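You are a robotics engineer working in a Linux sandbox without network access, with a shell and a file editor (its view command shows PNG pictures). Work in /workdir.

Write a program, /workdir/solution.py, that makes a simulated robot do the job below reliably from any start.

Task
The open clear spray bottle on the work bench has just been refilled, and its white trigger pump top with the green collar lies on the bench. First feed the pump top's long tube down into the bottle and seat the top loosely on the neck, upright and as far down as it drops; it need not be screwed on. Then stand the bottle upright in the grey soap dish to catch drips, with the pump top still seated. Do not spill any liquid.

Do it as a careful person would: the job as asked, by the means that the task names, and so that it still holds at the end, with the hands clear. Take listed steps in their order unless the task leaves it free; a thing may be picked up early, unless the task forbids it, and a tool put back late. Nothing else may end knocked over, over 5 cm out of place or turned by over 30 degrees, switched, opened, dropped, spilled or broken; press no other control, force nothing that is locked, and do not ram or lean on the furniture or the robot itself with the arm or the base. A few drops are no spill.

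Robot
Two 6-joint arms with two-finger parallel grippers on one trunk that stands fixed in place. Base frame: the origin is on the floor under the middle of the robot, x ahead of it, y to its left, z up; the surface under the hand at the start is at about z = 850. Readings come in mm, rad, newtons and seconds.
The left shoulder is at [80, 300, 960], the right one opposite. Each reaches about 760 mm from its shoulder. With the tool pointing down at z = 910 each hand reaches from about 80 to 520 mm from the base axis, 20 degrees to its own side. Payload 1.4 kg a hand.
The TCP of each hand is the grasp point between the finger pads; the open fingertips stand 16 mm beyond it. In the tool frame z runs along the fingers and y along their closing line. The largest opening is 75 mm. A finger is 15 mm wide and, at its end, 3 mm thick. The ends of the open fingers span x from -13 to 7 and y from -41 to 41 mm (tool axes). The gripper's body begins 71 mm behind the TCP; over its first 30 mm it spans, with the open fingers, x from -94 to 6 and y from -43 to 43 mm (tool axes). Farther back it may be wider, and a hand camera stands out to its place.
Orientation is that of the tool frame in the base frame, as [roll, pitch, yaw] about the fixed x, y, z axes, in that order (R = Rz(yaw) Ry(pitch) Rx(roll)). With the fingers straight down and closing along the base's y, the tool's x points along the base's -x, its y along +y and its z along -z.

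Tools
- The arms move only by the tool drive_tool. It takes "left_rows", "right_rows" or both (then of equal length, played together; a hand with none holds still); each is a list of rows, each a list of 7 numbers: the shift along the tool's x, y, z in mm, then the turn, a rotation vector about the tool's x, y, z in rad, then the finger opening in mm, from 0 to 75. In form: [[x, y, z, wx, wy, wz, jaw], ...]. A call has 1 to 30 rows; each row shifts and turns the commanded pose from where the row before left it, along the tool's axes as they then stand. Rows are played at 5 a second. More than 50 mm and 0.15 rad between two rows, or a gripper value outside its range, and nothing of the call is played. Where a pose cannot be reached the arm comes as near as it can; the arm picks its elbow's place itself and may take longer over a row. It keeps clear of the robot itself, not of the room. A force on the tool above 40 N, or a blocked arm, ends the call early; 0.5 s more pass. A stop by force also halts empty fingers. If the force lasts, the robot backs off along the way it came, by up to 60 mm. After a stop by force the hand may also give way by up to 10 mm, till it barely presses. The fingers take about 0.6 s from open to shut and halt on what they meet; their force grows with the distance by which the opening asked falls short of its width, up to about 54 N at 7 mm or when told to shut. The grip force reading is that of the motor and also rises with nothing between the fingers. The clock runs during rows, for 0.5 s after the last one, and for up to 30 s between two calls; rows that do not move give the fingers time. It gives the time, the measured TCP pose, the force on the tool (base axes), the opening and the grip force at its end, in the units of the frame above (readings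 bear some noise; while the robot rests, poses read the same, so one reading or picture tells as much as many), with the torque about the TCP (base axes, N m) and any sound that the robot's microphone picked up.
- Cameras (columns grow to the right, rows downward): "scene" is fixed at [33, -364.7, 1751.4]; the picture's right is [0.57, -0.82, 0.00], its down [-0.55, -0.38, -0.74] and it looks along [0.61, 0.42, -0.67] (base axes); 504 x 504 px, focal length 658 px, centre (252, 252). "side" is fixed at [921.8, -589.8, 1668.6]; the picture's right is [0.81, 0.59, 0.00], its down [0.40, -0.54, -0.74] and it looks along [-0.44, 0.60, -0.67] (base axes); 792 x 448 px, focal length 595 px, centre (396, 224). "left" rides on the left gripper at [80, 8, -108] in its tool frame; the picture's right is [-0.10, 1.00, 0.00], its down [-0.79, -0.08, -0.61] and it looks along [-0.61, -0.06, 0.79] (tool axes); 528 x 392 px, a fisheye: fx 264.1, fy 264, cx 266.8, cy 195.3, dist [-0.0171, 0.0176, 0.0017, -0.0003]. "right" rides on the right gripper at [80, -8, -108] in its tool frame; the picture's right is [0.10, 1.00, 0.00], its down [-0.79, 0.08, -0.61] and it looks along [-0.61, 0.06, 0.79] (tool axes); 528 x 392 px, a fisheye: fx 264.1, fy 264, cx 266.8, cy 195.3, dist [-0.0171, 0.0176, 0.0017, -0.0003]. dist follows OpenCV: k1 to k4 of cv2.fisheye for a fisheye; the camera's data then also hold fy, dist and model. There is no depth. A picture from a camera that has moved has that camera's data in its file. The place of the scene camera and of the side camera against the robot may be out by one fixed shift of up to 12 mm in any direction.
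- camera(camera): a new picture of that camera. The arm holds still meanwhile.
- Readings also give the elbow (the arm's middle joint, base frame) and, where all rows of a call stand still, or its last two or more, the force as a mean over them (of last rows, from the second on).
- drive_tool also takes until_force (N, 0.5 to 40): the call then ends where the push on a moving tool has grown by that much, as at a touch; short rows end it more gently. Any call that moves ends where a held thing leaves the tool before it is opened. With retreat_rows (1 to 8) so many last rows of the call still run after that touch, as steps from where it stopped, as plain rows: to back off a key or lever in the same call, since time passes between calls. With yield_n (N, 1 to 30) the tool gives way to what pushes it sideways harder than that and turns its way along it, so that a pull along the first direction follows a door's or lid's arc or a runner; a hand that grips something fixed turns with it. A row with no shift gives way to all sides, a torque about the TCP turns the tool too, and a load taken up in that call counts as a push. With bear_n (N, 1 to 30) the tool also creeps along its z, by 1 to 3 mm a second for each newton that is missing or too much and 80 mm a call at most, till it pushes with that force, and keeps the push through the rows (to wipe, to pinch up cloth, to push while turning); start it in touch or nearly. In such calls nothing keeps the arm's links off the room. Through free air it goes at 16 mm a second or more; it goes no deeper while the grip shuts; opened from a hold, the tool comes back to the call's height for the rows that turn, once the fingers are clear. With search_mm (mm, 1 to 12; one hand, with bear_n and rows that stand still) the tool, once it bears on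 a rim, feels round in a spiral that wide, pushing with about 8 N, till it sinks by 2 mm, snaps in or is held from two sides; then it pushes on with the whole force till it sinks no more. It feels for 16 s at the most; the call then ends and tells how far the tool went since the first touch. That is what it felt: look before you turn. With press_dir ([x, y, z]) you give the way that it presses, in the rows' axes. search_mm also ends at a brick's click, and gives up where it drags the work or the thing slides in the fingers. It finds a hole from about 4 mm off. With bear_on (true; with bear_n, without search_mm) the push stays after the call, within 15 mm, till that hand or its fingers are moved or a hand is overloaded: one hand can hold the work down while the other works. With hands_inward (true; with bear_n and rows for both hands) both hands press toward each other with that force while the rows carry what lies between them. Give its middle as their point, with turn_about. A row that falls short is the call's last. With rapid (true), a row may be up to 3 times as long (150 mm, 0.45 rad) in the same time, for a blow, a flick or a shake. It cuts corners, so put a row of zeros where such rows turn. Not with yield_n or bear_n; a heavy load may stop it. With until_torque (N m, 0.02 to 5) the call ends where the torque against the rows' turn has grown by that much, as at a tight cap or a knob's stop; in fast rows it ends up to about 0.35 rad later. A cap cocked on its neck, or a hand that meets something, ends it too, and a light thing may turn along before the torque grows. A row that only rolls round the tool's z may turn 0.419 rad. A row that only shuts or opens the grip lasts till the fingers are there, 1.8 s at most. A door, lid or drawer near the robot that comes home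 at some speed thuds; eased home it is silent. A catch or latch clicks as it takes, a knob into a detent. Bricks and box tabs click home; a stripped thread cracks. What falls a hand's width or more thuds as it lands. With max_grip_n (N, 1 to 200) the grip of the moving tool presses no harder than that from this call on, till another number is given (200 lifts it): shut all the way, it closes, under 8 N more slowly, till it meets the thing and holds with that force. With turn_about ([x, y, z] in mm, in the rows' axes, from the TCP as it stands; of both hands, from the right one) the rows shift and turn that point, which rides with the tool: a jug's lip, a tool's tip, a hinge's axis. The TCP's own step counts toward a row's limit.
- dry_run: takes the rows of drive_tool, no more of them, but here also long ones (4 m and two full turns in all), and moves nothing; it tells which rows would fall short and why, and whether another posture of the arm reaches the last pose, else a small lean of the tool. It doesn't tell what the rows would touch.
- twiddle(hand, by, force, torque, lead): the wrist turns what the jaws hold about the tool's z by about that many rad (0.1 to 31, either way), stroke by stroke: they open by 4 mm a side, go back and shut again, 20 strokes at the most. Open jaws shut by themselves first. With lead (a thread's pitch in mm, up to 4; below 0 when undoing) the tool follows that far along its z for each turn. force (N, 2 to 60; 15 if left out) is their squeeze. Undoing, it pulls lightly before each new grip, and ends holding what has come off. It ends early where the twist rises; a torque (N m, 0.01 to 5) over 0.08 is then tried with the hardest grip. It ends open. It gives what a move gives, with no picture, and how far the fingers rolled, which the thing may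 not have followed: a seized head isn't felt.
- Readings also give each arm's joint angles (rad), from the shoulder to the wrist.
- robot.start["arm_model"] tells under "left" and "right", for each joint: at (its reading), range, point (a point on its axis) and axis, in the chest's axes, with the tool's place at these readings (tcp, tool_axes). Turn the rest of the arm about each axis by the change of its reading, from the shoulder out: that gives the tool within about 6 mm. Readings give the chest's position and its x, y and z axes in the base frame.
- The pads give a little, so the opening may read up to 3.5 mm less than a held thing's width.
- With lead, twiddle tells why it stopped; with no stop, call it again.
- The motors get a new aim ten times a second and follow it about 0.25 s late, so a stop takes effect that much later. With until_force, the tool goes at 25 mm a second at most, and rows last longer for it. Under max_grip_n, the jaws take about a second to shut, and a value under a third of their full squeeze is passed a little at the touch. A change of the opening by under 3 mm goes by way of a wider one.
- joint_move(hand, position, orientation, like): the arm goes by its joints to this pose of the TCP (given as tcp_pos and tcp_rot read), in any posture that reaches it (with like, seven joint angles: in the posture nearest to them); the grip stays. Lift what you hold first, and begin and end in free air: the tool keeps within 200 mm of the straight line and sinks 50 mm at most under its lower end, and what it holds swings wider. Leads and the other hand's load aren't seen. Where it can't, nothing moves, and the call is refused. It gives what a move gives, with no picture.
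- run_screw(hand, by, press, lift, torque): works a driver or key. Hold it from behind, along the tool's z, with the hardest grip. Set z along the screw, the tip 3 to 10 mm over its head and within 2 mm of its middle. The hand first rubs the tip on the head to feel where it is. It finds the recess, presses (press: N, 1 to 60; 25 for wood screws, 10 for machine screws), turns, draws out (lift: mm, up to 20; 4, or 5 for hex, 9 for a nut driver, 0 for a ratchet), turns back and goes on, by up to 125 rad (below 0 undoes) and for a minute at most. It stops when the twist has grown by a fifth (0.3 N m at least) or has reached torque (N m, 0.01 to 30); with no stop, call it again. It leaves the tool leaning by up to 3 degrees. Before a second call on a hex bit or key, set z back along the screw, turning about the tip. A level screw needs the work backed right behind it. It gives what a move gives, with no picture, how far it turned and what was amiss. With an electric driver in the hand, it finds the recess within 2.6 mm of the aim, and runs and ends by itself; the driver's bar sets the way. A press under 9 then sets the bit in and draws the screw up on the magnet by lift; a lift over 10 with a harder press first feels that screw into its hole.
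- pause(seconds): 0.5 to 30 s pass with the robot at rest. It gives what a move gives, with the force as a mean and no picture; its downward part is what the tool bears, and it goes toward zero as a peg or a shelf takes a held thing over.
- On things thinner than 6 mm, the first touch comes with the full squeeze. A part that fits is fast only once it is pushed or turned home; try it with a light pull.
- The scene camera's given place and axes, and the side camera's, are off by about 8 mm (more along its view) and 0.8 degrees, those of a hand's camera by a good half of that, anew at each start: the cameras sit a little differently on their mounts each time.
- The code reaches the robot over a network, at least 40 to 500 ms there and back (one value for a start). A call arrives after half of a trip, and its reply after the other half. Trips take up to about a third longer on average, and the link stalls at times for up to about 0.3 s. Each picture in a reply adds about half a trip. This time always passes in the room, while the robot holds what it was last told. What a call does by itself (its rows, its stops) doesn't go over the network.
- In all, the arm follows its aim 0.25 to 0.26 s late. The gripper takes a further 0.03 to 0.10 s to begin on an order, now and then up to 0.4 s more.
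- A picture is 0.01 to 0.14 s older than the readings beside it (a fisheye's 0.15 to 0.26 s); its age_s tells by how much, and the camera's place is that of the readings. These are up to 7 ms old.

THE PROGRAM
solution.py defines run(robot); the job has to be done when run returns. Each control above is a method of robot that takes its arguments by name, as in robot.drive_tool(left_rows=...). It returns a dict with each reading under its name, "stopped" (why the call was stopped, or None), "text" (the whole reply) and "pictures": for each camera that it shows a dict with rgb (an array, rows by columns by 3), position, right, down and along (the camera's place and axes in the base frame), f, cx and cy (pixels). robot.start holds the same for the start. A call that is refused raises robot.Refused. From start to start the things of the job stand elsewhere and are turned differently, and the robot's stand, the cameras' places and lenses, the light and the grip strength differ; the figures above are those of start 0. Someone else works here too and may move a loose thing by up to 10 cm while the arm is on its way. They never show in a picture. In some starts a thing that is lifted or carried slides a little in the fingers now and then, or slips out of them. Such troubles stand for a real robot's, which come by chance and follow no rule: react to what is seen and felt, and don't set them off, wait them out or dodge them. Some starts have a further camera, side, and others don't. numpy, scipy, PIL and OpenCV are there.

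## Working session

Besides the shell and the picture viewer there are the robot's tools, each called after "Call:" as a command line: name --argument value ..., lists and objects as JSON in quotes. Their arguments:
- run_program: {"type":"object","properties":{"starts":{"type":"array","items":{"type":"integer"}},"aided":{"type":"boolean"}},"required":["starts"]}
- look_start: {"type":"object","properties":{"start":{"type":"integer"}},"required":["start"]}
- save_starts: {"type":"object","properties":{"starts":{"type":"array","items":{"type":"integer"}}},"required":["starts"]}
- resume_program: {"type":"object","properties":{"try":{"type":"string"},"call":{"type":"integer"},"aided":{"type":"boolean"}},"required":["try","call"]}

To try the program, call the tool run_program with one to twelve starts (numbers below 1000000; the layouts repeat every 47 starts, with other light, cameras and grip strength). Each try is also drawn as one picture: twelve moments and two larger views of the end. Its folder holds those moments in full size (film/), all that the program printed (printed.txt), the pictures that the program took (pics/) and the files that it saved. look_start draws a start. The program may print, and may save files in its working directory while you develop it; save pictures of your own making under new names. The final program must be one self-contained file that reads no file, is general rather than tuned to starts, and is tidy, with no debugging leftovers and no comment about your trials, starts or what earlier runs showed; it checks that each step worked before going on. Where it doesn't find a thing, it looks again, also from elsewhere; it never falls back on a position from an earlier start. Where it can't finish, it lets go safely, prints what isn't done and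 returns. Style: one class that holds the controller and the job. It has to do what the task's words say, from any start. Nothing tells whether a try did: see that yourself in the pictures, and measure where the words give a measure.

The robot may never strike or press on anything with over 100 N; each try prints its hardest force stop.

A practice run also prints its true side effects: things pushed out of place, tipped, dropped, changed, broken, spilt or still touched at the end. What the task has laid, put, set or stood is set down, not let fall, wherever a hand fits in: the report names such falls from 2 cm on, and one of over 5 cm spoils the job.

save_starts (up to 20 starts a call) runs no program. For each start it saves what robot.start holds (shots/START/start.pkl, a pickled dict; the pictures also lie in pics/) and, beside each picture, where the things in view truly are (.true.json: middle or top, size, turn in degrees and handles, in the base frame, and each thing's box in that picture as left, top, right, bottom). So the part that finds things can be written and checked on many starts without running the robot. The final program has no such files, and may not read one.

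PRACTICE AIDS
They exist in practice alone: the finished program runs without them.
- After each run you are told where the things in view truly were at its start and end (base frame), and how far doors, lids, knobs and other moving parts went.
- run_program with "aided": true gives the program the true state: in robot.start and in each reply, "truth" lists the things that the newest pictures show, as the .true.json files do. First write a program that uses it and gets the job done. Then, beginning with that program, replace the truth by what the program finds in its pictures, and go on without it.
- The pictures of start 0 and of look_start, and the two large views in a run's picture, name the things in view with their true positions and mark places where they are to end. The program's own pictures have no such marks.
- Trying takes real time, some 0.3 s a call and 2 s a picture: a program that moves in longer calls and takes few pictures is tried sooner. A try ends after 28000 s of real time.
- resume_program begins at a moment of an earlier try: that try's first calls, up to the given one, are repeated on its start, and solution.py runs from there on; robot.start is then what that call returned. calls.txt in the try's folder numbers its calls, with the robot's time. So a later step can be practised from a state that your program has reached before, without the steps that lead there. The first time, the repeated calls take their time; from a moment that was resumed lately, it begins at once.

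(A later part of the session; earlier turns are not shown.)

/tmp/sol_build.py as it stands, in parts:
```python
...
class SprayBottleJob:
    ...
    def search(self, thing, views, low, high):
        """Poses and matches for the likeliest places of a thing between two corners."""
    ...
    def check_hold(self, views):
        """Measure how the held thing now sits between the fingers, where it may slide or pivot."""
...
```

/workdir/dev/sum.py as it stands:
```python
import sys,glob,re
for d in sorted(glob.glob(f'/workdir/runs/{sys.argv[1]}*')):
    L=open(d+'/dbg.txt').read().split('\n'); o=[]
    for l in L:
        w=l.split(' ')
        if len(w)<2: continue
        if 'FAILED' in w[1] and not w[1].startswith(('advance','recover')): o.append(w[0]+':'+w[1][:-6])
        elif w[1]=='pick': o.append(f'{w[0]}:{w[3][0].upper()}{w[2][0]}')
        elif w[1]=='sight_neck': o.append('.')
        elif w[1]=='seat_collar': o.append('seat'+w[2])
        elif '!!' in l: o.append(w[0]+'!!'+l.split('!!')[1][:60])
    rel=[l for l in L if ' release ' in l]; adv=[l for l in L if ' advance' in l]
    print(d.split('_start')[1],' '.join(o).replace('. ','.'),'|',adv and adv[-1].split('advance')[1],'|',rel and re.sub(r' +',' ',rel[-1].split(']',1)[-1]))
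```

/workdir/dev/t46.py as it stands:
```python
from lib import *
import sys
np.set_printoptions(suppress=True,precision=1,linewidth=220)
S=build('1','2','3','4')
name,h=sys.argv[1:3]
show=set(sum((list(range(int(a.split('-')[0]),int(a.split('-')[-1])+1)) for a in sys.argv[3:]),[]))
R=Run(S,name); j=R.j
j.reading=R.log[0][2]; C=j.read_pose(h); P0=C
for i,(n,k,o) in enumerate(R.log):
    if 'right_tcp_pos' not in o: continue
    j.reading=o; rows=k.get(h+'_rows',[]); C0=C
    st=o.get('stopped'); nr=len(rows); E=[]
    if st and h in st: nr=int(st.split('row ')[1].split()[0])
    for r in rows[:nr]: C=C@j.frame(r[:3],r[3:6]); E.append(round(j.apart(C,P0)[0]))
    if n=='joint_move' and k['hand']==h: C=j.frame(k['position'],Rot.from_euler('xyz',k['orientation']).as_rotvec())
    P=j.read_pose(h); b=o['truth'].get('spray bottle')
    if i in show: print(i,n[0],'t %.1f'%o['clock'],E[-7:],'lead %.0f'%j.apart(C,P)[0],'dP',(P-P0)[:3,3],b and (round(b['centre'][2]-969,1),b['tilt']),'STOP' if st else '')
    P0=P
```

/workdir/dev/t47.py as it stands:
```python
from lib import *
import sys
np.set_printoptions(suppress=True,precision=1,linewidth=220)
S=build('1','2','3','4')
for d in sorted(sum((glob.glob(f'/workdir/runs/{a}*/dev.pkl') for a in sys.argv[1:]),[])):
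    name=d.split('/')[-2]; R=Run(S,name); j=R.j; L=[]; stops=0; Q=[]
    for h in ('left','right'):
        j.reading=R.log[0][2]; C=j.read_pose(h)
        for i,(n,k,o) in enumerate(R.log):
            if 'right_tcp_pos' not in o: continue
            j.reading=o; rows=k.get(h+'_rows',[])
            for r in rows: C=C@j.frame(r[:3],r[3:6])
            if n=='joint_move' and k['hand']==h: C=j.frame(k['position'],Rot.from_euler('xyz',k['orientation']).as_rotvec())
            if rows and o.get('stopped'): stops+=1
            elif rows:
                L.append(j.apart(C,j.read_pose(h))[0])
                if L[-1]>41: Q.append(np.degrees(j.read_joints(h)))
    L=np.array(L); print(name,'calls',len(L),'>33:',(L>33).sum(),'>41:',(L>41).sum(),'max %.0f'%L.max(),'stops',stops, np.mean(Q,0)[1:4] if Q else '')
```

Call:
run_program --starts '[4007,4043,4118,4136,4192,4257,4283,4335,4392,4451,4503,4553]' --aided true

```text
start 4007: the program ran to its end; ended at 519 s after 370 calls; force stops 0; side effects: none; picture: runs/042_start4007/film.png
truly, at the start (base frame, mm): spray head middle [549.0, -46.0, 883.0], turned -91.0 degrees; spray bottle middle [736.0, -121.0, 969.0], turned 79.0 degrees; soap dish middle [747.0, 166.0, 862.0], turned -82.0 degrees; spray nozzle middle [548.0, -173.0, 859.0], turned to 90.0 degrees (shut 0.0, open 90.0); trigger middle [548.0, -139.0, 868.0], turned to -0.0 degrees (shut 0.0, open 19.0); left bench drawer middle [571.0, 307.0, 712.0], slid to 0.0 (shut 0.0, open 340.0); middle bench drawer middle [571.0, -220.0, 712.0], slid to 0.0 (shut 0.0, open 340.0); scouring sponge middle [700.0, 350.0, 865.0]; measuring jug middle [790.0, -362.0, 922.0], turned -120.0 degrees
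truly, at the end (base frame, mm): spray head middle [752.0, 162.0, 1013.0], turned 15.0 degrees; spray bottle middle [751.0, 162.0, 978.0], turned 97.0 degrees; soap dish middle [747.0, 166.0, 862.0], turned -82.0 degrees; utility room light switch middle [113.0, 583.0, 1203.0], turned to 7.0 degrees (shut -7.0, open 7.0); bathroom light switch middle [86.0, 583.0, 1203.0], turned to 7.0 degrees (shut -7.0, open 7.0)
truly, parts that move: spray nozzle turns from 0 (shut) to 90 (open) degrees: 90 at the start, 90 to 90 on the way, 90 at the end; trigger turns from 0 (shut) to 19 (open) degrees: -0 at the start, -0 to -0 on the way, -0 at the end; left bench drawer slides from 0 (shut) to 340 (open) mm: 0 at the start, 0 to 0 on the way, 0 at the end; middle bench drawer slides from 0 (shut) to 340 (open) mm: 0 at the start, 0 to 0 on the way, 0 at the end; utility room light switch turns from -7 (shut) to 7 (open) degrees: 7 at the start, 7 to 7 on the way, 7 at the end; bathroom light switch turns from -7 (shut) to 7 (open) degrees: 7 at the start, 7 to 7 on the way, 7 at the end; soap dispenser pump slides from 0 (shut) to 13 (open) mm: -0 at the start, -0 to -0 on the way, -0 at the end
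advance: a move was stopped: stopped in row 6 (right hand): the held thing left the tool; the commanded pose is now the measured one
check_hold: the bottle has slid down in the fingers
advance: the bottle has slid down in the fingers
Done: the bottle stands in the dish with its top seated.

start 4043: the program ran to its end; ended at 513 s after 363 calls; force stops 0; side effects: none; picture: runs/042_start4043/film.png
truly, at the start (base frame, mm): spray head middle [442.0, -155.0, 883.0], turned -91.0 degrees; spray bottle middle [642.0, -220.0, 969.0], turned -152.0 degrees; soap dish middle [664.0, 85.0, 862.0], turned -161.0 degrees; spray nozzle middle [441.0, -282.0, 859.0], turned to 90.0 degrees (shut 0.0, open 90.0); trigger middle [441.0, -248.0, 868.0], turned to -0.0 degrees (shut 0.0, open 19.0); left bench drawer middle [521.0, 307.0, 712.0], slid to 0.0 (shut 0.0, open 340.0); scouring sponge middle [650.0, 350.0, 865.0]; middle bench drawer middle [521.0, -220.0, 712.0], slid to 0.0 (shut 0.0, open 340.0); measuring jug middle [684.0, -470.0, 922.0], turned -120.0 degrees; bar of soap middle [810.0, 310.0, 865.0], turned -75.0 degrees; nail brush middle [810.0, 450.0, 867.0], turned -70.0 degrees
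truly, at the end (base frame, mm): spray head middle [664.0, 85.0, 1013.0], turned 8.0 degrees; spray bottle middle [664.0, 85.0, 978.0], turned -162.0 degrees; soap dish middle [664.0, 85.0, 862.0], turned -161.0 degrees; utility room light switch middle [63.0, 583.0, 1203.0], turned to 7.0 degrees (shut -7.0, open 7.0); bathroom light switch middle [36.0, 583.0, 1203.0], turned to 7.0 degrees (shut -7.0, open 7.0); scouring sponge middle [650.0, 350.0, 865.0]; measuring jug middle [684.0, -470.0, 922.0], turned -120.0 degrees
truly, parts that move: spray nozzle turns from 0 (shut) to 90 (open) degrees: 90 at the start, 90 to 90 on the way, 90 at the end; trigger turns from 0 (shut) to 19 (open) degrees: -0 at the start, -0 to -0 on the way, -0 at the end; left bench drawer slides from 0 (shut) to 340 (open) mm: 0 at the start, 0 to 0 on the way, 0 at the end; middle bench drawer slides from 0 (shut) to 340 (open) mm: 0 at the start, 0 to 0 on the way, 0 at the end; utility room light switch turns from -7 (shut) to 7 (open) degrees: 7 at the start, 7 to 7 on the way, 7 at the end; bathroom light switch turns from -7 (shut) to 7 (open) degrees: 7 at the start, 7 to 7 on the way, 7 at the end; shower gel bottle flip lid turns from 0 (shut) to 150 (open) degrees: -0 at the start, -0 to -0 on the way, -0 at the end; soap dispenser pump slides from 0 (shut) to 13 (open) mm: -0 at the start, -0 to -0 on the way, -0 at the end
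advance: the bottle is not seen where it was
advance: a move was stopped: stopped in row 4 (right hand): the arm was blocked; the commanded pose is now the measured one
Done: the bottle stands in the dish with its top seated.

start 4118: the program ran to its end; ended at 308 s after 193 calls; force stops 0; side effects: none; picture: runs/042_start4118/film.png
truly, at the start (base frame, mm): spray head middle [482.0, -105.0, 883.0], turned -91.0 degrees; spray bottle middle [659.0, -97.0, 969.0], turned -129.0 degrees; soap dish middle [768.0, 160.0, 862.0], turned 42.0 degrees; spray nozzle middle [481.0, -232.0, 859.0], turned to 90.0 degrees (shut 0.0, open 90.0); trigger middle [481.0, -198.0, 868.0], turned to -0.0 degrees (shut 0.0, open 19.0); left bench drawer middle [671.0, 357.0, 712.0], slid to 0.0 (shut 0.0, open 340.0); middle bench drawer middle [671.0, -170.0, 712.0], slid to 0.0 (shut 0.0, open 340.0); measuring jug middle [723.0, -420.0, 922.0], turned -120.0 degrees; scouring sponge middle [800.0, 400.0, 865.0]
truly, at the end (base frame, mm): spray head middle [764.0, 159.0, 1013.0], turned 14.0 degrees; spray bottle middle [763.0, 159.0, 978.0], turned -133.0 degrees; soap dish middle [768.0, 160.0, 862.0], turned 42.0 degrees
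truly, parts that move: spray nozzle turns from 0 (shut) to 90 (open) degrees: 90 at the start, 90 to 90 on the way, 90 at the end; trigger turns from 0 (shut) to 19 (open) degrees: -0 at the start, -0 to -0 on the way, -0 at the end; left bench drawer slides from 0 (shut) to 340 (open) mm: 0 at the start, 0 to 0 on the way, 0 at the end; middle bench drawer slides from 0 (shut) to 340 (open) mm: 0 at the start, 0 to 0 on the way, 0 at the end; utility room light switch turns from -7 (shut) to 7 (open) degrees: 7 at the start, 7 to 7 on the way, 7 at the end; bathroom light switch turns from -7 (shut) to 7 (open) degrees: 7 at the start, 7 to 7 on the way, 7 at the end; soap dispenser pump slides from 0 (shut) to 13 (open) mm: -0 at the start, -0 to -0 on the way, -0 at the end
Done: the bottle stands in the dish with its top seated.

start 4136: the program ran to its end; ended at 401 s after 288 calls; force stops 0; side effects: none; picture: runs/042_start4136/film.png
truly, at the start (base frame, mm): spray head middle [512.0, -205.0, 883.0], turned -91.0 degrees; spray bottle middle [735.0, -159.0, 969.0], turned -121.0 degrees; soap dish middle [735.0, 2.0, 862.0], turned 143.0 degrees; trigger middle [511.0, -298.0, 868.0], turned to -0.0 degrees (shut 0.0, open 19.0); spray nozzle middle [511.0, -332.0, 859.0], turned to 90.0 degrees (shut 0.0, open 90.0); middle bench drawer middle [571.0, -270.0, 712.0], slid to 0.0 (shut 0.0, open 340.0); left bench drawer middle [571.0, 257.0, 712.0], slid to 0.0 (shut 0.0, open 340.0); scouring sponge middle [700.0, 300.0, 865.0]; measuring jug middle [754.0, -520.0, 922.0], turned -120.0 degrees
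truly, at the end (base frame, mm): spray head middle [741.0, -3.0, 1013.0], turned -86.0 degrees; spray bottle middle [741.0, -2.0, 978.0], turned 143.0 degrees; soap dish middle [735.0, 2.0, 862.0], turned 143.0 degrees
truly, parts that move: trigger turns from 0 (shut) to 19 (open) degrees: -0 at the start, -0 to -0 on the way, -0 at the end; spray nozzle turns from 0 (shut) to 90 (open) degrees: 90 at the start, 90 to 90 on the way, 90 at the end; middle bench drawer slides from 0 (shut) to 340 (open) mm: 0 at the start, 0 to 0 on the way, 0 at the end; left bench drawer slides from 0 (shut) to 340 (open) mm: 0 at the start, 0 to 0 on the way, 0 at the end; utility room light switch turns from -7 (shut) to 7 (open) degrees: 7 at the start, 7 to 7 on the way, 7 at the end; bathroom light switch turns from -7 (shut) to 7 (open) degrees: 7 at the start, 7 to 7 on the way, 7 at the end; shower gel bottle flip lid turns from 0 (shut) to 150 (open) degrees: -0 at the start, -0 to -0 on the way, -0 at the end; junior shampoo bottle flip lid turns from 0 (shut) to 150 (open) degrees: -0 at the start, -0 to -0 on the way, -0 at the end
advance: the bottle has slid down in the fingers
Done: the bottle stands in the dish with its top seated.

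start 4192: the program ran to its end; ended at 395 s after 283 calls; force stops 0; side effects: none; picture: runs/042_start4192/film.png
truly, at the start (base frame, mm): spray head middle [463.0, -55.0, 883.0], turned -91.0 degrees; spray bottle middle [677.0, -113.0, 969.0], turned -21.0 degrees; soap dish middle [580.0, 87.0, 862.0], turned 143.0 degrees; spray nozzle middle [462.0, -182.0, 859.0], turned to 90.0 degrees (shut 0.0, open 90.0); trigger middle [462.0, -148.0, 868.0], turned to -0.0 degrees (shut 0.0, open 19.0); left bench drawer middle [621.0, 407.0, 712.0], slid to 0.0 (shut 0.0, open 340.0); measuring jug middle [705.0, -370.0, 922.0], turned -120.0 degrees; middle bench drawer middle [621.0, -120.0, 712.0], slid to 0.0 (shut 0.0, open 340.0); scouring sponge middle [750.0, 450.0, 865.0]; bottle brush middle [589.0, -700.0, 882.0], turned -88.0 degrees; right bench drawer middle [621.0, -647.0, 712.0], slid to 0.0 (shut 0.0, open 340.0)
truly, at the end (base frame, mm): spray head middle [584.0, 86.0, 1013.0], turned 4.0 degrees; spray bottle middle [583.0, 86.0, 978.0], turned -30.0 degrees; soap dish middle [580.0, 87.0, 862.0], turned 143.0 degrees; utility room light switch middle [163.0, 683.0, 1203.0], turned to 7.0 degrees (shut -7.0, open 7.0); bathroom light switch middle [136.0, 683.0, 1203.0], turned to 7.0 degrees (shut -7.0, open 7.0); trigger middle [617.0, 88.0, 1102.0], turned to -0.0 degrees (shut 0.0, open 19.0); spray nozzle middle [631.0, 89.0, 1134.0], turned to 90.0 degrees (shut 0.0, open 90.0); measuring jug middle [705.0, -370.0, 922.0], turned -120.0 degrees
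truly, parts that move: spray nozzle turns from 0 (shut) to 90 (open) degrees: 90 at the start, 90 to 90 on the way, 90 at the end; trigger turns from 0 (shut) to 19 (open) degrees: -0 at the start, -0 to -0 on the way, -0 at the end; left bench drawer slides from 0 (shut) to 340 (open) mm: 0 at the start, 0 to 0 on the way, 0 at the end; middle bench drawer slides from 0 (shut) to 340 (open) mm: 0 at the start, 0 to 0 on the way, 0 at the end; right bench drawer slides from 0 (shut) to 340 (open) mm: 0 at the start, 0 to 0 on the way, 0 at the end; utility room light switch turns from -7 (shut) to 7 (open) degrees: 7 at the start, 7 to 7 on the way, 7 at the end; bathroom light switch turns from -7 (shut) to 7 (open) degrees: 7 at the start, 7 to 7 on the way, 7 at the end
advance: the bottle has slid down in the fingers
advance: the bottle has slid down in the fingers
advance: the bottle has slid down in the fingers
Done: the bottle stands in the dish with its top seated.

start 4257: the program ran to its end; ended at 388 s after 308 calls; force stops 0; side effects: none; picture: runs/042_start4257/film.png
truly, at the start (base frame, mm): spray head middle [511.0, -15.0, 877.0], turned -26.0 degrees; spray bottle middle [532.0, -254.0, 969.0], turned 29.0 degrees; soap dish middle [595.0, 87.0, 862.0], turned 103.0 degrees; left bench drawer middle [571.0, 257.0, 712.0], slid to 0.0 (shut 0.0, open 340.0); spray nozzle middle [500.0, -143.0, 859.0], turned to 90.0 degrees (shut 0.0, open 90.0); trigger middle [501.0, -108.0, 864.0], turned to -0.0 degrees (shut 0.0, open 19.0); scouring sponge middle [700.0, 300.0, 865.0]; middle bench drawer middle [571.0, -270.0, 712.0], slid to 0.0 (shut 0.0, open 340.0)
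truly, at the end (base frame, mm): spray head middle [602.0, 87.0, 1013.0], turned -178.0 degrees; spray bottle middle [602.0, 87.0, 978.0], turned 104.0 degrees; soap dish middle [595.0, 87.0, 862.0], turned 103.0 degrees; spray nozzle middle [554.0, 85.0, 1134.0], turned to 90.0 degrees (shut 0.0, open 90.0); trigger middle [569.0, 85.0, 1102.0], turned to -0.0 degrees (shut 0.0, open 19.0)
truly, parts that move: left bench drawer slides from 0 (shut) to 340 (open) mm: 0 at the start, 0 to 0 on the way, 0 at the end; spray nozzle turns from 0 (shut) to 90 (open) degrees: 90 at the start, 90 to 90 on the way, 90 at the end; trigger turns from 0 (shut) to 19 (open) degrees: -0 at the start, -0 to -0 on the way, -0 at the end; middle bench drawer slides from 0 (shut) to 340 (open) mm: 0 at the start, 0 to 0 on the way, 0 at the end; utility room light switch turns from -7 (shut) to 7 (open) degrees: 7 at the start, 7 to 7 on the way, 7 at the end; bathroom light switch turns from -7 (shut) to 7 (open) degrees: 7 at the start, 7 to 7 on the way, 7 at the end
Done: the bottle stands in the dish with its top seated.

start 4283: the program ran to its end; ended at 277 s after 191 calls; force stops 0; side effects: none; picture: runs/042_start4283/film.png
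truly, at the start (base frame, mm): spray head middle [499.0, -56.0, 883.0], turned -91.0 degrees; spray bottle middle [584.0, -107.0, 969.0], turned -132.0 degrees; soap dish middle [625.0, 131.0, 862.0], turned -9.0 degrees; spray nozzle middle [498.0, -183.0, 859.0], turned to 90.0 degrees (shut 0.0, open 90.0); trigger middle [498.0, -149.0, 868.0], turned to -0.0 degrees (shut 0.0, open 19.0); left bench drawer middle [521.0, 307.0, 712.0], slid to 0.0 (shut 0.0, open 340.0); middle bench drawer middle [521.0, -220.0, 712.0], slid to 0.0 (shut 0.0, open 340.0); scouring sponge middle [650.0, 350.0, 865.0]; measuring jug middle [740.0, -372.0, 922.0], turned -120.0 degrees; bar of soap middle [810.0, 310.0, 865.0], turned -75.0 degrees; nail brush middle [810.0, 450.0, 867.0], turned -70.0 degrees; bottle brush middle [625.0, -701.0, 882.0], turned -88.0 degrees
truly, at the end (base frame, mm): spray head middle [623.0, 130.0, 1013.0], turned -34.0 degrees; spray bottle middle [623.0, 131.0, 978.0], turned 170.0 degrees; soap dish middle [625.0, 131.0, 862.0], turned -9.0 degrees; trigger middle [651.0, 112.0, 1102.0], turned to -0.0 degrees (shut 0.0, open 19.0); scouring sponge middle [650.0, 350.0, 865.0]; spray nozzle middle [663.0, 104.0, 1134.0], turned to 90.0 degrees (shut 0.0, open 90.0)
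truly, parts that move: spray nozzle turns from 0 (shut) to 90 (open) degrees: 90 at the start, 90 to 90 on the way, 90 at the end; trigger turns from 0 (shut) to 19 (open) degrees: -0 at the start, -0 to -0 on the way, -0 at the end; left bench drawer slides from 0 (shut) to 340 (open) mm: 0 at the start, 0 to 0 on the way, 0 at the end; middle bench drawer slides from 0 (shut) to 340 (open) mm: 0 at the start, 0 to 0 on the way, 0 at the end; utility room light switch turns from -7 (shut) to 7 (open) degrees: 7 at the start, 7 to 7 on the way, 7 at the end; bathroom light switch turns from -7 (shut) to 7 (open) degrees: 7 at the start, 7 to 7 on the way, 7 at the end; soap dispenser pump slides from 0 (shut) to 13 (open) mm: -0 at the start, -0 to -0 on the way, -0 at the end
Done: the bottle stands in the dish with its top seated.

start 4335: the program ran to its end; ended at 323 s after 252 calls; force stops 0; side effects: none; picture: runs/042_start4335/film.png
truly, at the start (base frame, mm): spray head middle [496.0, -155.0, 883.0], turned -91.0 degrees; spray bottle middle [749.0, -145.0, 969.0], turned -168.0 degrees; soap dish middle [567.0, 117.0, 862.0], turned 152.0 degrees; spray nozzle middle [495.0, -282.0, 859.0], turned to 90.0 degrees (shut 0.0, open 90.0); trigger middle [495.0, -248.0, 868.0], turned to -0.0 degrees (shut 0.0, open 19.0); left bench drawer middle [621.0, 307.0, 712.0], slid to 0.0 (shut 0.0, open 340.0); scouring sponge middle [750.0, 350.0, 865.0]; middle bench drawer middle [621.0, -220.0, 712.0], slid to 0.0 (shut 0.0, open 340.0)
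truly, at the end (base frame, mm): spray head middle [573.0, 120.0, 1013.0], turned -11.0 degrees; spray bottle middle [573.0, 121.0, 978.0], turned 153.0 degrees; soap dish middle [567.0, 117.0, 862.0], turned 152.0 degrees; utility room light switch middle [163.0, 583.0, 1203.0], turned to 7.0 degrees (shut -7.0, open 7.0); trigger middle [605.0, 114.0, 1102.0], turned to -0.0 degrees (shut 0.0, open 19.0); spray nozzle middle [620.0, 111.0, 1134.0], turned to 90.0 degrees (shut 0.0, open 90.0)
truly, parts that move: spray nozzle turns from 0 (shut) to 90 (open) degrees: 90 at the start, 90 to 90 on the way, 90 at the end; trigger turns from 0 (shut) to 19 (open) degrees: -0 at the start, -0 to -0 on the way, -0 at the end; left bench drawer slides from 0 (shut) to 340 (open) mm: 0 at the start, 0 to 0 on the way, 0 at the end; middle bench drawer slides from 0 (shut) to 340 (open) mm: 0 at the start, 0 to 0 on the way, 0 at the end; utility room light switch turns from -7 (shut) to 7 (open) degrees: 7 at the start, 7 to 7 on the way, 7 at the end; bathroom light switch turns from -7 (shut) to 7 (open) degrees: 7 at the start, 7 to 7 on the way, 7 at the end
Done: the bottle stands in the dish with its top seated.

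start 4392: the program ran to its end; ended at 267 s after 190 calls; force stops 0; side effects: none; picture: runs/042_start4392/film.png
truly, at the start (base frame, mm): spray head middle [427.0, -155.0, 883.0], turned -91.0 degrees; spray bottle middle [671.0, -75.0, 969.0], turned -174.0 degrees; soap dish middle [567.0, 103.0, 862.0], turned 146.0 degrees; spray nozzle middle [426.0, -282.0, 859.0], turned to 90.0 degrees (shut 0.0, open 90.0); trigger middle [426.0, -248.0, 868.0], turned to -0.0 degrees (shut 0.0, open 19.0); left bench drawer middle [521.0, 307.0, 712.0], slid to 0.0 (shut 0.0, open 340.0); scouring sponge middle [650.0, 350.0, 865.0]; middle bench drawer middle [521.0, -220.0, 712.0], slid to 0.0 (shut 0.0, open 340.0); measuring jug middle [669.0, -470.0, 922.0], turned -120.0 degrees; bar of soap middle [810.0, 310.0, 865.0], turned -75.0 degrees; nail brush middle [810.0, 450.0, 867.0], turned -70.0 degrees
truly, at the end (base frame, mm): spray head middle [570.0, 107.0, 1013.0], turned -31.0 degrees; spray bottle middle [570.0, 107.0, 978.0], turned 144.0 degrees; soap dish middle [567.0, 103.0, 862.0], turned 146.0 degrees; trigger middle [599.0, 90.0, 1102.0], turned to -0.0 degrees (shut 0.0, open 19.0); spray nozzle middle [611.0, 82.0, 1134.0], turned to 90.0 degrees (shut 0.0, open 90.0); scouring sponge middle [650.0, 350.0, 865.0]; measuring jug middle [669.0, -470.0, 922.0], turned -120.0 degrees
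truly, parts that move: spray nozzle turns from 0 (shut) to 90 (open) degrees: 90 at the start, 90 to 90 on the way, 90 at the end; trigger turns from 0 (shut) to 19 (open) degrees: -0 at the start, -0 to -0 on the way, -0 at the end; left bench drawer slides from 0 (shut) to 340 (open) mm: 0 at the start, 0 to 0 on the way, 0 at the end; middle bench drawer slides from 0 (shut) to 340 (open) mm: 0 at the start, 0 to 0 on the way, 0 at the end; utility room light switch turns from -7 (shut) to 7 (open) degrees: 7 at the start, 7 to 7 on the way, 7 at the end; bathroom light switch turns from -7 (shut) to 7 (open) degrees: 7 at the start, 7 to 7 on the way, 7 at the end; shower gel bottle flip lid turns from 0 (shut) to 150 (open) degrees: -0 at the start, -0 to -0 on the way, -0 at the end; junior shampoo bottle flip lid turns from 0 (shut) to 150 (open) degrees: -0 at the start, -0 to -0 on the way, -0 at the end
Done: the bottle stands in the dish with its top seated.

start 4451: the program ran to its end; ended at 345 s after 268 calls; force stops 0; side effects: none; picture: runs/042_start4451/film.png
truly, at the start (base frame, mm): spray head middle [499.0, -124.0, 883.0], turned -91.0 degrees; spray bottle middle [703.0, -180.0, 969.0], turned -14.0 degrees; soap dish middle [642.0, 192.0, 862.0], turned -9.0 degrees; spray nozzle middle [498.0, -251.0, 859.0], turned to 90.0 degrees (shut 0.0, open 90.0); trigger middle [498.0, -217.0, 868.0], turned to -0.0 degrees (shut 0.0, open 19.0); left bench drawer middle [521.0, 257.0, 712.0], slid to 0.0 (shut 0.0, open 340.0); scouring sponge middle [650.0, 300.0, 865.0]; middle bench drawer middle [521.0, -270.0, 712.0], slid to 0.0 (shut 0.0, open 340.0); bar of soap middle [810.0, 260.0, 865.0], turned -75.0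 degrees; nail brush middle [810.0, 400.0, 867.0], turned -70.0 degrees
truly, at the end (base frame, mm): spray head middle [644.0, 192.0, 1013.0], turned 5.0 degrees; spray bottle middle [644.0, 192.0, 978.0], turned -10.0 degrees; soap dish middle [642.0, 192.0, 862.0], turned -9.0 degrees; trigger middle [677.0, 195.0, 1102.0], turned to -0.0 degrees (shut 0.0, open 19.0); spray nozzle middle [692.0, 196.0, 1134.0], turned to 89.9 degrees (shut 0.0, open 90.0); scouring sponge middle [650.0, 300.0, 865.0]
truly, parts that move: spray nozzle turns from 0 (shut) to 90 (open) degrees: 90 at the start, 89.9 to 90 on the way, 89.9 at the end; trigger turns from 0 (shut) to 19 (open) degrees: -0 at the start, -0 to -0 on the way, -0 at the end; left bench drawer slides from 0 (shut) to 340 (open) mm: 0 at the start, 0 to 0 on the way, 0 at the end; middle bench drawer slides from 0 (shut) to 340 (open) mm: 0 at the start, 0 to 0 on the way, 0 at the end; utility room light switch turns from -7 (shut) to 7 (open) degrees: 7 at the start, 7 to 7 on the way, 7 at the end; bathroom light switch turns from -7 (shut) to 7 (open) degrees: 7 at the start, 7 to 7 on the way, 7 at the end; shower gel bottle flip lid turns from 0 (shut) to 150 (open) degrees: -0 at the start, -0 to -0 on the way, -0 at the end; junior shampoo bottle flip lid turns from 0 (shut) to 150 (open) degrees: -0 at the start, -0 to -0 on the way, -0 at the end
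advance: the bottle is not seen where it was
Done: the bottle stands in the dish with its top seated.

start 4503: the program ran to its end; ended at 298 s after 220 calls; force stops 0; side effects: none; picture: runs/042_start4503/film.png
truly, at the start (base frame, mm): spray head middle [424.0, -205.0, 883.0], turned -91.0 degrees; spray bottle middle [674.0, -128.0, 969.0], turned -50.0 degrees; soap dish middle [502.0, 97.0, 862.0], turned 131.0 degrees; trigger middle [423.0, -298.0, 868.0], turned to -0.0 degrees (shut 0.0, open 19.0); spray nozzle middle [423.0, -332.0, 859.0], turned to 90.0 degrees (shut 0.0, open 90.0); left bench drawer middle [521.0, 257.0, 712.0], slid to 0.0 (shut 0.0, open 340.0); scouring sponge middle [650.0, 300.0, 865.0]; middle bench drawer middle [521.0, -270.0, 712.0], slid to 0.0 (shut 0.0, open 340.0); bar of soap middle [810.0, 260.0, 865.0], turned -75.0 degrees; measuring jug middle [665.0, -520.0, 922.0], turned -120.0 degrees; nail brush middle [810.0, 400.0, 867.0], turned -70.0 degrees
truly, at the end (base frame, mm): spray head middle [505.0, 98.0, 1013.0], turned 22.0 degrees; spray bottle middle [505.0, 98.0, 978.0], turned -49.0 degrees; soap dish middle [502.0, 97.0, 862.0], turned 131.0 degrees; trigger middle [535.0, 111.0, 1102.0], turned to -0.0 degrees (shut 0.0, open 19.0); spray nozzle middle [549.0, 117.0, 1134.0], turned to 90.0 degrees (shut 0.0, open 90.0); scouring sponge middle [650.0, 300.0, 865.0]; measuring jug middle [665.0, -520.0, 922.0], turned -120.0 degrees
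truly, parts that move: trigger turns from 0 (shut) to 19 (open) degrees: -0 at the start, -0 to -0 on the way, -0 at the end; spray nozzle turns from 0 (shut) to 90 (open) degrees: 90 at the start, 90 to 90 on the way, 90 at the end; left bench drawer slides from 0 (shut) to 340 (open) mm: 0 at the start, 0 to 0 on the way, 0 at the end; middle bench drawer slides from 0 (shut) to 340 (open) mm: 0 at the start, 0 to 0 on the way, 0 at the end; utility room light switch turns from -7 (shut) to 7 (open) degrees: 7 at the start, 7 to 7 on the way, 7 at the end; bathroom light switch turns from -7 (shut) to 7 (open) degrees: 7 at the start, 7 to 7 on the way, 7 at the end; shower gel bottle flip lid turns from 0 (shut) to 150 (open) degrees: -0 at the start, -0 to -0 on the way, -0 at the end; junior shampoo bottle flip lid turns from 0 (shut) to 150 (open) degrees: -0 at the start, -0 to -0 on the way, -0 at the end
advance: the top is not seen in the fingers
Done: the bottle stands in the dish with its top seated.

start 4553: the program ran to its end; ended at 246 s after 178 calls; force stops 0; side effects: none; picture: runs/042_start4553/film.png
truly, at the start (base frame, mm): spray head middle [449.0, -194.0, 883.0], turned -91.0 degrees; spray bottle middle [531.0, -138.0, 969.0], turned -69.0 degrees; soap dish middle [587.0, 108.0, 862.0], turned -78.0 degrees; trigger middle [448.0, -287.0, 868.0], turned to -0.0 degrees (shut 0.0, open 19.0); spray nozzle middle [448.0, -321.0, 859.0], turned to 90.0 degrees (shut 0.0, open 90.0); left bench drawer middle [471.0, 307.0, 712.0], slid to 0.0 (shut 0.0, open 340.0); scouring sponge middle [600.0, 350.0, 865.0]; middle bench drawer middle [471.0, -220.0, 712.0], slid to 0.0 (shut 0.0, open 340.0); bar of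 soap middle [760.0, 310.0, 865.0], turned -75.0 degrees; nail brush middle [760.0, 450.0, 867.0], turned -70.0 degrees; measuring jug middle [690.0, -510.0, 922.0], turned -120.0 degrees
truly, at the end (base frame, mm): spray head middle [589.0, 107.0, 1013.0], turned 10.0 degrees; spray bottle middle [589.0, 106.0, 978.0], turned -77.0 degrees; soap dish middle [587.0, 108.0, 862.0], turned -78.0 degrees; scouring sponge middle [600.0, 350.0, 865.0]; trigger middle [622.0, 112.0, 1102.0], turned to -0.0 degrees (shut 0.0, open 19.0); spray nozzle middle [636.0, 115.0, 1134.0], turned to 90.0 degrees (shut 0.0, open 90.0); left bench drawer middle [471.0, 307.0, 712.0], slid to 0.0 (shut 0.0, open 340.0); measuring jug middle [690.0, -510.0, 922.0], turned -120.0 degrees
truly, parts that move: trigger turns from 0 (shut) to 19 (open) degrees: -0 at the start, -0 to -0 on the way, -0 at the end; spray nozzle turns from 0 (shut) to 90 (open) degrees: 90 at the start, 90 to 90 on the way, 90 at the end; left bench drawer slides from 0 (shut) to 340 (open) mm: 0 at the start, 0 to 0 on the way, 0 at the end; middle bench drawer slides from 0 (shut) to 340 (open) mm: 0 at the start, 0 to 0 on the way, 0 at the end; utility room light switch turns from -7 (shut) to 7 (open) degrees: 7 at the start, 7 to 7 on the way, 7 at the end; shower gel bottle flip lid turns from 0 (shut) to 150 (open) degrees: -0 at the start, -0 to -0 on the way, -0 at the end; soap dispenser pump slides from 0 (shut) to 13 (open) mm: -0 at the start, -0 to -0 on the way, -0 at the end
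Done: the bottle stands in the dish with its top seated.
```

```bash
cd /workdir/dev; cp -r parts old/parts_042; python3 sum.py 042 | cut -c1-330; python3 t47.py 042
```

```text
4007 58:Rb 68!! stopped in row 6 (right hand): the held thing left the tool 69:carry_bottle! 71:check_hold! 98:Rb 167:Rt ...seat206.2 ...seat223.5 270:Lb 278:check_hold! 278:carry_bottle! 318:Lb |  True t=511.2 |  tilt 0 top-b [ 0.7 -0.1 234. ] tilt 0 in dish [4.5 3.4 9. ] 179
4043 57:Rt 67:confirm! ...seat211.7 ...seat211.9 ..seat212.0 ..seat212.3 ..seat221.7 229:Rb 254!! stopped in row 4 (right hand): the arm was blocked; the com 255:settle! 310:Rb |  True t=505.6 |  tilt 0 top-b [ 0.3 0.1 234.1] tilt 0 in dish [0. 0. 9.] -1
4118 54:Rt ..seat220.7 141:Lb |  True t=298.1 |  tilt 0 top-b [ 0.6 0.1 234. ] tilt 0 in dish [-4.4 2.6 9. ] -175
4136 57:Rt ...seat218.7 142:Rb 150:check_hold! 150:carry_bottle! 187:Rb 242:Lb |  True t=392.2 |  tilt 0 top-b [ -0.1 -0.6 234. ] tilt 0 in dish [-7.2 -0.4 9. ] 0
4192 56:Rt ...seat220.3 134:Rb 146:check_hold! 146:carry_bottle! 180:Rb 197:check_hold! 197:carry_bottle! 233:Rb 262:check_hold! 262:lower! |  True t=387.6 |  tilt 0 top-b [ 0.8 -0.3 234. ] tilt 0 in dish [-3. -1. 9.] -173
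4257 56:Rb 120:Rt 163:Rt ...seat209.7 ...seat223.8 265:Lb |  True t=381.5 |  tilt 0 top-b [ -0.2 -0.3 234.1] tilt 0 in dish [-1.6 -6.8 9. ] 1
4283 62:Rt ..seat217.7 140:Lb |  True t=269.0 |  tilt 0 top-b [ 0.3 -0.8 234. ] tilt 0 in dish [-2. -0.3 9. ] 179
4335 54:Rb 119:Rt ..seat221.6 197:Rb |  True t=316.0 |  tilt 0 top-b [ 0.1 -0.6 234. ] tilt 0 in dish [-3.4 -6.3 9. ] 1
4392 57:Rt ..seat221.3 140:Rb |  True t=259.9 |  tilt 0 in dish [-0.3 -5. 9. ] -2
4451 58:Rt 88:confirm! .seat219.9 171:Rb 224:Lb |  True t=338.2 |  tilt 0 top-b [ 0.3 0.1 234.1] tilt 0 in dish [2. 0.3 9. ] -1
4503 58:Rt 62:check_hold! ...seat221.0 172:Rb |  True t=291.5 |  tilt 0 top-b [ -0. 0.4 234.1] tilt 0 in dish [-1.2 -2.9 9. ] -180
4553 57:Rt ..seat221.2 130:Rb |  True t=238.6 |  tilt 0 top-b [ 0.2 1. 234.1] tilt 0 in dish [2.4 1.5 9. ] 1
042_start4007 calls 257 >33: 16 >41: 0 max 40 stops 1 
042_start4043 calls 247 >33: 19 >41: 0 max 38 stops 1 
042_start4118 calls 135 >33: 12 >41: 5 max 46 stops 0 [ 57.3  48.8 -24.4]
042_start4136 calls 200 >33: 11 >41: 0 max 39 stops 0 
042_start4192 calls 191 >33: 18 >41: 0 max 40 stops 0 
042_start4257 calls 208 >33: 0 >41: 0 max 33 stops 0 
042_start4283 calls 133 >33: 1 >41: 0 max 38 stops 0 
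042_start4335 calls 167 >33: 8 >41: 0 max 40 stops 0 
042_start4392 calls 132 >33: 5 >41: 0 max 37 stops 0 
042_start4451 calls 184 >33: 3 >41: 0 max 41 stops 0 
042_start4503 calls 148 >33: 4 >41: 0 max 40 stops 0 
042_start4553 calls 120 >33: 0 >41: 0 max 32 stops 0 
```

```bash
cd /workdir/dev; python3 t46.py 042_start4043 right 229-275; awk '$1>=57 && $1<=280' ../runs/042_start4043/dbg.txt | cut -c1-200 | sed 's/  */ /g'
```

```text
229 d t 322.5 [5, 5] lead 4 dP [-0.2  0.4 -0.9] (0.0, 0) 
230 d t 324.8 [] lead 4 dP [ 0.1  0.1 -0.1] (0.0, 0) 
231 d t 326.7 [2, 8, 17, 24, 28, 28] lead 26 dP [ 0.3 -2.1  2.1] (0.0, 0) 
232 d t 328.6 [36, 47, 52, 52, 37, 37] lead 23 dP [ 0.6 -0.7 14. ] (15.0, 0) 
235 d t 331.3 [35, 35, 37, 40, 40] lead 34 dP [ 0.9 16.8  1.3] (14.0, 1) 
236 d t 333.0 [42, 45, 50, 58, 58] lead 28 dP [ 2.5 43.2  9.3] (23.0, 1) 
237 d t 334.6 [29, 38, 50, 64, 64] lead 28 dP [ 9.4 55.4 -1.6] (20.0, 1) 
238 d t 336.1 [32, 43, 56, 56] lead 26 dP [ 3.4 45.9  2.7] (21.0, 1) 
239 d t 337.6 [30, 42, 55, 55] lead 28 dP [ 7.1 45.8 -3.9] (16.0, 1) 
240 d t 338.6 [28, 28] lead 29 dP [ 0.1 -1.4 -0.5] (15.0, 1) 
241 d t 340.7 [42, 58, 68, 73, 73, 56, 56] lead 31 dP [ 1.2 -1.2 25.1] (40.0, 1) 
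244 d t 343.7 [44, 52, 61, 71, 71, 67, 67] lead 25 dP [ 4.6 54.  11.4] (50.0, 1) 
245 d t 345.4 [31, 38, 46, 52, 52] lead 30 dP [ 4.4 43.  -2.6] (47.0, 1) 
246 d t 346.9 [29, 31, 33, 33] lead 30 dP [ 1.7 14.  -1.3] (45.0, 1) 
247 d t 347.9 [32, 32] lead 31 dP [ 0.7 -1.   0.4] (45.0, 1) 
250 d t 350.3 [37, 37, 31, 31] lead 26 dP [0.9 0.2 4.4] (50.0, 2) 
251 d t 351.4 [18, 18] lead 25 dP [-0.2  2.6 -6.9] (43.0, 2) 
252 d t 352.6 [19, 19] lead 31 dP [  1.6   0.8 -12.4] (31.0, 2) 
253 d t 354.0 [46, 46, 38, 38] lead 38 dP [-0.1  0.4  0.4] (31.0, 2) 
254 d t 356.0 [47, 47, 38, 38] lead 59 dP [ -1.5  -0.9 -21.3] (11.0, 5) STOP
255 j t 356.9 [] lead 40 dP [ 0.2 -0.3  2.3] (12.0, 5) 
258 d t 360.3 [] lead 40 dP [-0.2  0.9 -0.1] (12.0, 4) 
259 d t 361.4 [31, 31] lead 32 dP [-0.2 -0.2 -0.7] (12.0, 4) 
260 d t 363.5 [46, 61, 73, 79, 79, 64, 64] lead 36 dP [ 0.5  1.4 27.6] (39.0, 5) 
261 d t 365.0 [45, 45, 36, 36] lead 38 dP [ 0.  -0.7 -1.2] (38.0, 5) 
262 d t 366.4 [48, 48, 38, 38] lead 37 dP [ 0.3 -0.3  0.2] (38.0, 5) 
263 d t 367.9 [47, 47, 37, 37] lead 37 dP [ 0.1 -0.2 -0.1] (38.0, 5) 
266 d t 370.9 [48, 51, 53, 55, 55, 40, 40] lead 36 dP [ -2.  -14.7   0.5] (38.0, 4) 
267 d t 372.8 [53, 56, 61, 61, 47, 47] lead 35 dP [ -2.7 -31.    0.2] (40.0, 4) 
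268 d t 374.6 [52, 57, 66, 66, 53, 53] lead 34 dP [ -3.9 -39.9   0.6] (41.0, 3) 
269 d t 375.7 [30, 30] lead 29 dP [0.2 0.  0.1] (42.0, 3) 
272 d t 379.0 [21, 37, 52, 67, 67, 63, 63] lead 33 dP [ -7.6 -62.4 -30.7] (12.0, 2) 
273 d t 381.1 [49, 57, 67, 80, 80, 71, 71] lead 30 dP [ -7.7 -65.1   0.5] (14.0, 2) 
274 d t 383.1 [44, 51, 60, 69, 69, 61, 61] lead 28 dP [ -7.2 -54.3  -1.3] (15.0, 1) 
275 d t 384.6 [39, 44, 49, 49] lead 34 dP [ -1.  -31.1   2.6] (17.0, 1) 
57 pick top right gap 31.8 [ 0.5 -1.4 -9.4] [ 0. -0. 0.4] err -0.5 2.2 -0.8 / 0 0 -3
59 lift 110 err 0.2 1.9 0.1 / 0 0 -3
61 check_hold [ 1.3 -1.2 -10.3] [-0.1 -0.2 1.5] err 0.4 2.8 0.8 / 0 0 -2 q 0.74
61 plan_feeding right [8. 8. 9.]
67 confirm!FAILED bottle err -0.9 1.4 -3.9 / 1 moved 1.7 q 0.29
67 advance!FAILED FAILED t=97.9
67 recover False
71 locate bottle True [ 643.4 -221.4 848.4] err 1.4 -1.4 -1.6 / 7 q 0.72
73 locate bottle True [ 637.6 -217.2 851.9] err -4.4 2.8 1.9 / 5 q 0.65
74 lift 110 err 3.2 -1.6 -2.3 / 0 1 -0
76 check_hold [ 1. 0.3 -10.5] [-0.3 -0.3 3.5] err 3.1 -0.2 -2.0 / 0 0 2 q 0.68
76 plan_feeding right [8. 8.2 9. ]
81 confirm bottle err -5.1 4.0 1.8 / 5 moved 2.6 q 0.72 0.71
81 check_hold [-1.1 0.6 -9.2] [-0. -0.7 1. ] err 7.5 -3.3 -3.0 / 0 -0 -1 tip [-12.1 5.6 38.3] q 0.51 0.57 0.51 0.32 0.39 0.30 0.35 0.26 0.26 0.43 0.27 0.34 0.20
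87 confirm bottle err -5.1 4.0 1.8 / 5 moved 2.6 q 0.71
87 check_hold [-1.3 0.6 -8.6] [-0.1 -0.1 1.2] err 7.7 -2.9 -2.7 / 0 0 -1 tip [-15.3 5.9 18.6] q 0.65
91 settle [-0.6 0.2 -1.1] 0.3
93 confirm bottle err -5.1 4.0 1.8 / 5 moved 1.0 q 0.72
93 check_hold [-1.1 0.4 -8.8] [-0.1 -0.1 1. ] err 7.2 -1.7 -2.1 / 0 1 -1 tip [-13.2 5.2 10.7] q 0.61 0.44 0.61 0.37 0.49 0.32 0.38 0.27 0.39 0.39 0.42 0.40 0.20
100 confirm bottle err -3.1 3.0 1.8 / 5 moved 1.4 q 0.73
100 check_hold [-0.9 0.4 -8.4] [-0.1 -0.4 1. ] err 7.5 -2.4 -1.8 / 0 0 -1 tip [ -5. 5.2 -20.7] q 0.62 0.45 0.62 0.40 0.61 0.33 0.37 0.26 0.36 0.32 0.27 0.31 0.24
104 confirm bottle err -3.1 3.0 1.8 / 5 moved 3.8 q 0.72
104 check_hold [ 0.6 0.2 -8.9] [ 0.4 -7.1 1. ] err 6.6 -1.8 -4.7 / 1 -6 -1 q 0.56 0.50 0.58 0.46 0.58 0.37 0.39 0.32 0.40 0.32 0.26 0.32 0.42
109 check_hold [ 0.1 0.9 -8.6] [ 0.5 -6.6 -1.2] err 5.8 -0.8 -4.2 / 1 -6 -3 q 0.54
115 sight_neck [ 0.3 -6. 0. ] est [ 4.2 9.3 257.3] TRUE bottle [ 630. -221. 850.] tilt 0 top-b [ 5.6 10. 263.4] tilt 14
118 sight_neck [-1.4 -1.7 0. ] est [ 6.2 6.2 257.7] TRUE bottle [ 630. -221. 850.] tilt 0 top-b [ 6.5 5.7 263.6] tilt 14
124 sight_neck [ 0.3 -0.3 0. ] est [ 4.5 4.1 258.6] TRUE bottle [ 629. -222. 850.] tilt 0 top-b [ 5.9 4.9 263.1] tilt 14
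129 seat_collar 211.7 TRUE bottle [ 625. -225. 850.] tilt 0 top-b [ 9.6 2.7 249.1] tilt 2
132 lift 259.5 err 5.7 -1.5 -2.8 / 1 -5 -3
137 sight_neck [-4.2 -2.3 0. ] est [ -0.5 0.2 257.7] TRUE bottle [ 625. -225. 850.] tilt 0 top-b [ 0.6 0.9 263.2] tilt 2
142 sight_neck [-0.5 1.9 0. ] est [ -4.2 -4.1 258.5] TRUE bottle [ 625. -225. 850.] tilt 0 top-b [ -3.1 -3.5 263.8] tilt 1
145 sight_neck [-0.6 0.9 0. ] est [ -3.8 -3.3 258.4] TRUE bottle [ 625. -225. 850.] tilt 0 top-b [ -3.1 -3. 263.8] tilt 1
150 seat_collar 211.9 TRUE bottle [ 625. -225. 850.] tilt 0 top-b [ 1.8 3.7 249.1] tilt 2
153 lift 259.5 err 5.7 -0.5 -2.6 / 1 -4 -3
156 check_hold [-0.1 0.5 -8.8] [ 0.6 -5.8 -2.6] err 5.6 -0.9 -2.4 / 1 -4 -5 q 0.57
159 sight_neck [-1.1 -1.4 0. ] est [ 5.5 4.1 258.8] TRUE bottle [ 625. -225. 850.] tilt 0 top-b [ 5.1 3.6 264.2] tilt 12
161 sight_neck [-0.9 -0.1 0. ] est [ 6.3 4.1 258.8] TRUE bottle [ 625. -225. 850.] tilt 0 top-b [ 5.1 3.6 264.2] tilt 12
166 seat_collar 212.0 TRUE bottle [ 622. -228. 850.] tilt 0 top-b [ 4.9 4.4 248.7] tilt 1
169 lift 259.5 err 5.9 -1.2 -2.7 / 1 -4 -5
173 sight_neck [-0.7 -5. 0. ] est [ -4.1 3.3 259.3] TRUE bottle [ 622. -228. 850.] tilt 0 top-b [ -3.5 3.4 263.7] tilt 3
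176 sight_neck [0.6 0.2 0. ] est [ -4.4 -2.4 257.2] TRUE bottle [ 622. -228. 850.] tilt 0 top-b [ -3.1 -1.7 261.9] tilt 2
181 seat_collar 212.3 TRUE bottle [ 622. -228. 850.] tilt 0 top-b [ 1.8 1.1 248.8] tilt 1
184 lift 259.5 err 5.3 -0.9 -3.0 / 1 -4 -5
187 check_hold [-1.8 0.9 -5.1] [ 0.6 -5. -3.8] err 8.9 0.2 -1.6 / 1 -3 -6 q 0.59
191 sight_neck [0.4 2.7 0. ] est [ 4.5 0.6 259.4] TRUE bottle [ 622. -228. 850.] tilt 0 top-b [ 2.9 0. 264.3] tilt 11
194 sight_neck [0.7 0.7 0. ] est [ 4.4 2.4 257.7] TRUE bottle [ 622. -228. 850.] tilt 0 top-b [ 3.4 2. 262.5] tilt 11
197 seat_collar 221.7 TRUE bottle [ 620. -227. 850.] tilt 1 top-b [ -1.4 2. 237.9] tilt 2
200 release TRUE bottle [ 622. -228. 850.] tilt 0 top-b [ -0.1 0.5 233. ] tilt 0
200 advance False t=281.9
211 locate bottle True [ 621.8 -225.7 846.5] err -0.2 2.3 -3.5 / 1 q 0.77
211 locate dish True [662.5 85.1 847.1] err -1.5 0.1 -2.9 / 0 q 0.90
215 locate_top True [ 623. -226.6 1080.4] err 1.1 0.9 -2.7 / -2 3 7 depth 220.7 q 0.69 0.63 0.59 0.59 0.60 0.61 0.59 0.68 0.70 0.63 0.58 0.59 0.61 0.58
215 map_clutter (np.float64(315.0), 219)
219 confirm bottle err 2.2 1.4 -3.1 / -2 moved 3.6 q 0.62 0.63
224 confirm bottle err 3.3 2.3 -2.6 / -4 moved 2.8 q 0.65 0.64
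228 confirm bottle err 3.0 1.5 -2.1 / -4 moved 2.9 q 0.55 0.55
229 pick bottle right gap 39.5 [169. -0.7 -6.4] [ -0.2 -0.2 -11.6] err 3.0 1.5 -2.1 / -4
232 lift 15.0 err 3.9 -1.1 -0.1 / -4
234 check_hold [172.5 0.5 -5.6] [ 0.5 -0.5 -10.4] err 3.7 0.4 -3.6 / -3 q 0.53 0.52 0.43 0.43
234 confirm dish err -0.6 2.1 -2.9 / 1 moved 3.0 q 0.81 0.82
241 lift 42.0 err 7.5 -1.7 0.1 / -2
243 check_hold [175.2 1.8 -6.4] [ 0.5 0. -8.2] err 6.2 -1.0 -1.6 / -0 q 0.60 0.59 0.54 0.29
243 confirm dish err -0.3 2.2 -2.9 / 1 moved 0.6 q 0.84 0.84
247 lift 42.0 err 7.9 1.1 -0.3 / -1
249 check_hold [175.9 1.8 -7.4] [ 0.6 0.1 -7.6] err 7.0 0.6 -1.1 / -0 q 0.59 0.57 0.47 0.32
250 carry_bottle err 7.9 0.8 -1.7 / 0 TRUE bottle [657. 84. 899.] tilt 2 top-b [ -2.2 1.4 234.1] tilt 2 in dish [ 6.9 -1.3 49. ] -0
250 confirm dish err 0.1 1.1 -2.9 / 1 moved 2.0 q 0.71 0.71
254 !! stopped in row 4 (right hand): the arm was blocked; the commanded pose is now the measured one ['stopped in row 4 (right hand): the arm was blocked; the commanded pose is now the measured on
255 settle!FAILED [ -2.3 -1. -24.3] 4.1
255 advance!FAILED FAILED t=356.9
257 check_hold [177. 3.6 -7.7] [ 0.9 -0. -7.7] err -0.9 -5.5 1.7 / 0 q 0.56 0.56 0.48 0.40
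263 settle [ 0.9 0.2 -5.9] 0.4
263 lift 42.0 err -1.8 -4.8 1.6 / 0
265 check_hold [175.9 2. -8.5] [ 0.8 0.2 -7.4] err -1.6 -6.6 2.8 / 1 q 0.55 0.52 0.39 0.37
269 lift 15.0 err -0.4 -3.3 -1.3 / 0
271 check_hold [173.5 1.1 -9.6] [ 0.6 0.3 -7.4] err -0.8 -4.5 1.1 / 0 q 0.56 0.51 0.47 0.39
277 lift 15.0 err 1.4 -2.6 -3.9 / 0
279 check_hold [172.4 2.3 -8.7] [ 0.9 -0. -7.2] err 1.5 -1.1 -2.8 / 0 q 0.53 0.50 0.37 0.35
280 carry_bottle err 1.2 0.6 -3.9 / 1 TRUE bottle [ 623. -226. 868.] tilt 1 top-b [ -0.3 1.5 233. ] tilt 0
```

```bash
cd /workdir/dev; cat > /tmp/tips.py <<'EOF'
import glob,re,sys,numpy as np
out=[]
for a in sys.argv[1:]:
    for d in sorted(glob.glob(f'/workdir/runs/{a}*')):
        last=None
        for l in open(d+'/dbg.txt'):
            m=re.search(r'^(\d+) check_hold.*tip \[(.*?)\]',l)
            if m:
                p=np.array(m[2].split(),float)
                if p[2]>0: last=(m[1],p)
                elif last: out.append((np.hypot(*last[1][:2]),d.split('/')[-1],last[0],last[1])); last=None
        if last: out.append((np.hypot(*last[1][:2]),d.split('/')[-1]+'*',last[0],last[1]))
out.sort(key=lambda e:-e[0]); print(len(out),np.percentile([e[0] for e in out],[50,75,90]))
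for e in out[:14]: print('%.1f'%e[0],*e[1:])
EOF
python3 /tmp/tips.py 034 035 039 042
```

```text
34 [3.23186502 4.78802676 5.50591438]
14.2 042_start4043 93 [-13.2   5.2  10.7]
12.6 039_start3056 95 [-11.1   5.9  13. ]
6.6 042_start4136 77 [-6.6  0.1  2.7]
5.7 042_start4335 138 [-5.3 -2.   7.2]
5.1 034_start1245 77 [-5.1  0.6  8.7]
5.1 034_start1302* 77 [-5.1 -0.5  7.1]
5.1 039_start3260 124 [ 0.9 -5.   6.4]
5.0 039_start3008 78 [-3.1 -3.9  7.7]
4.8 035_start2001 224 [ 4.8  0.6 10.2]
4.6 039_start3467 137 [-3.7  2.8  3.2]
4.4 039_start3157 76 [-0.4 -4.4  4.5]
4.1 039_start3520 80 [ 2.2 -3.5  3.7]
4.1 042_start4007 184 [-2.6 -3.2  8.6]
3.5 035_start2077 80 [-3.5 -0.5  7.9]
```

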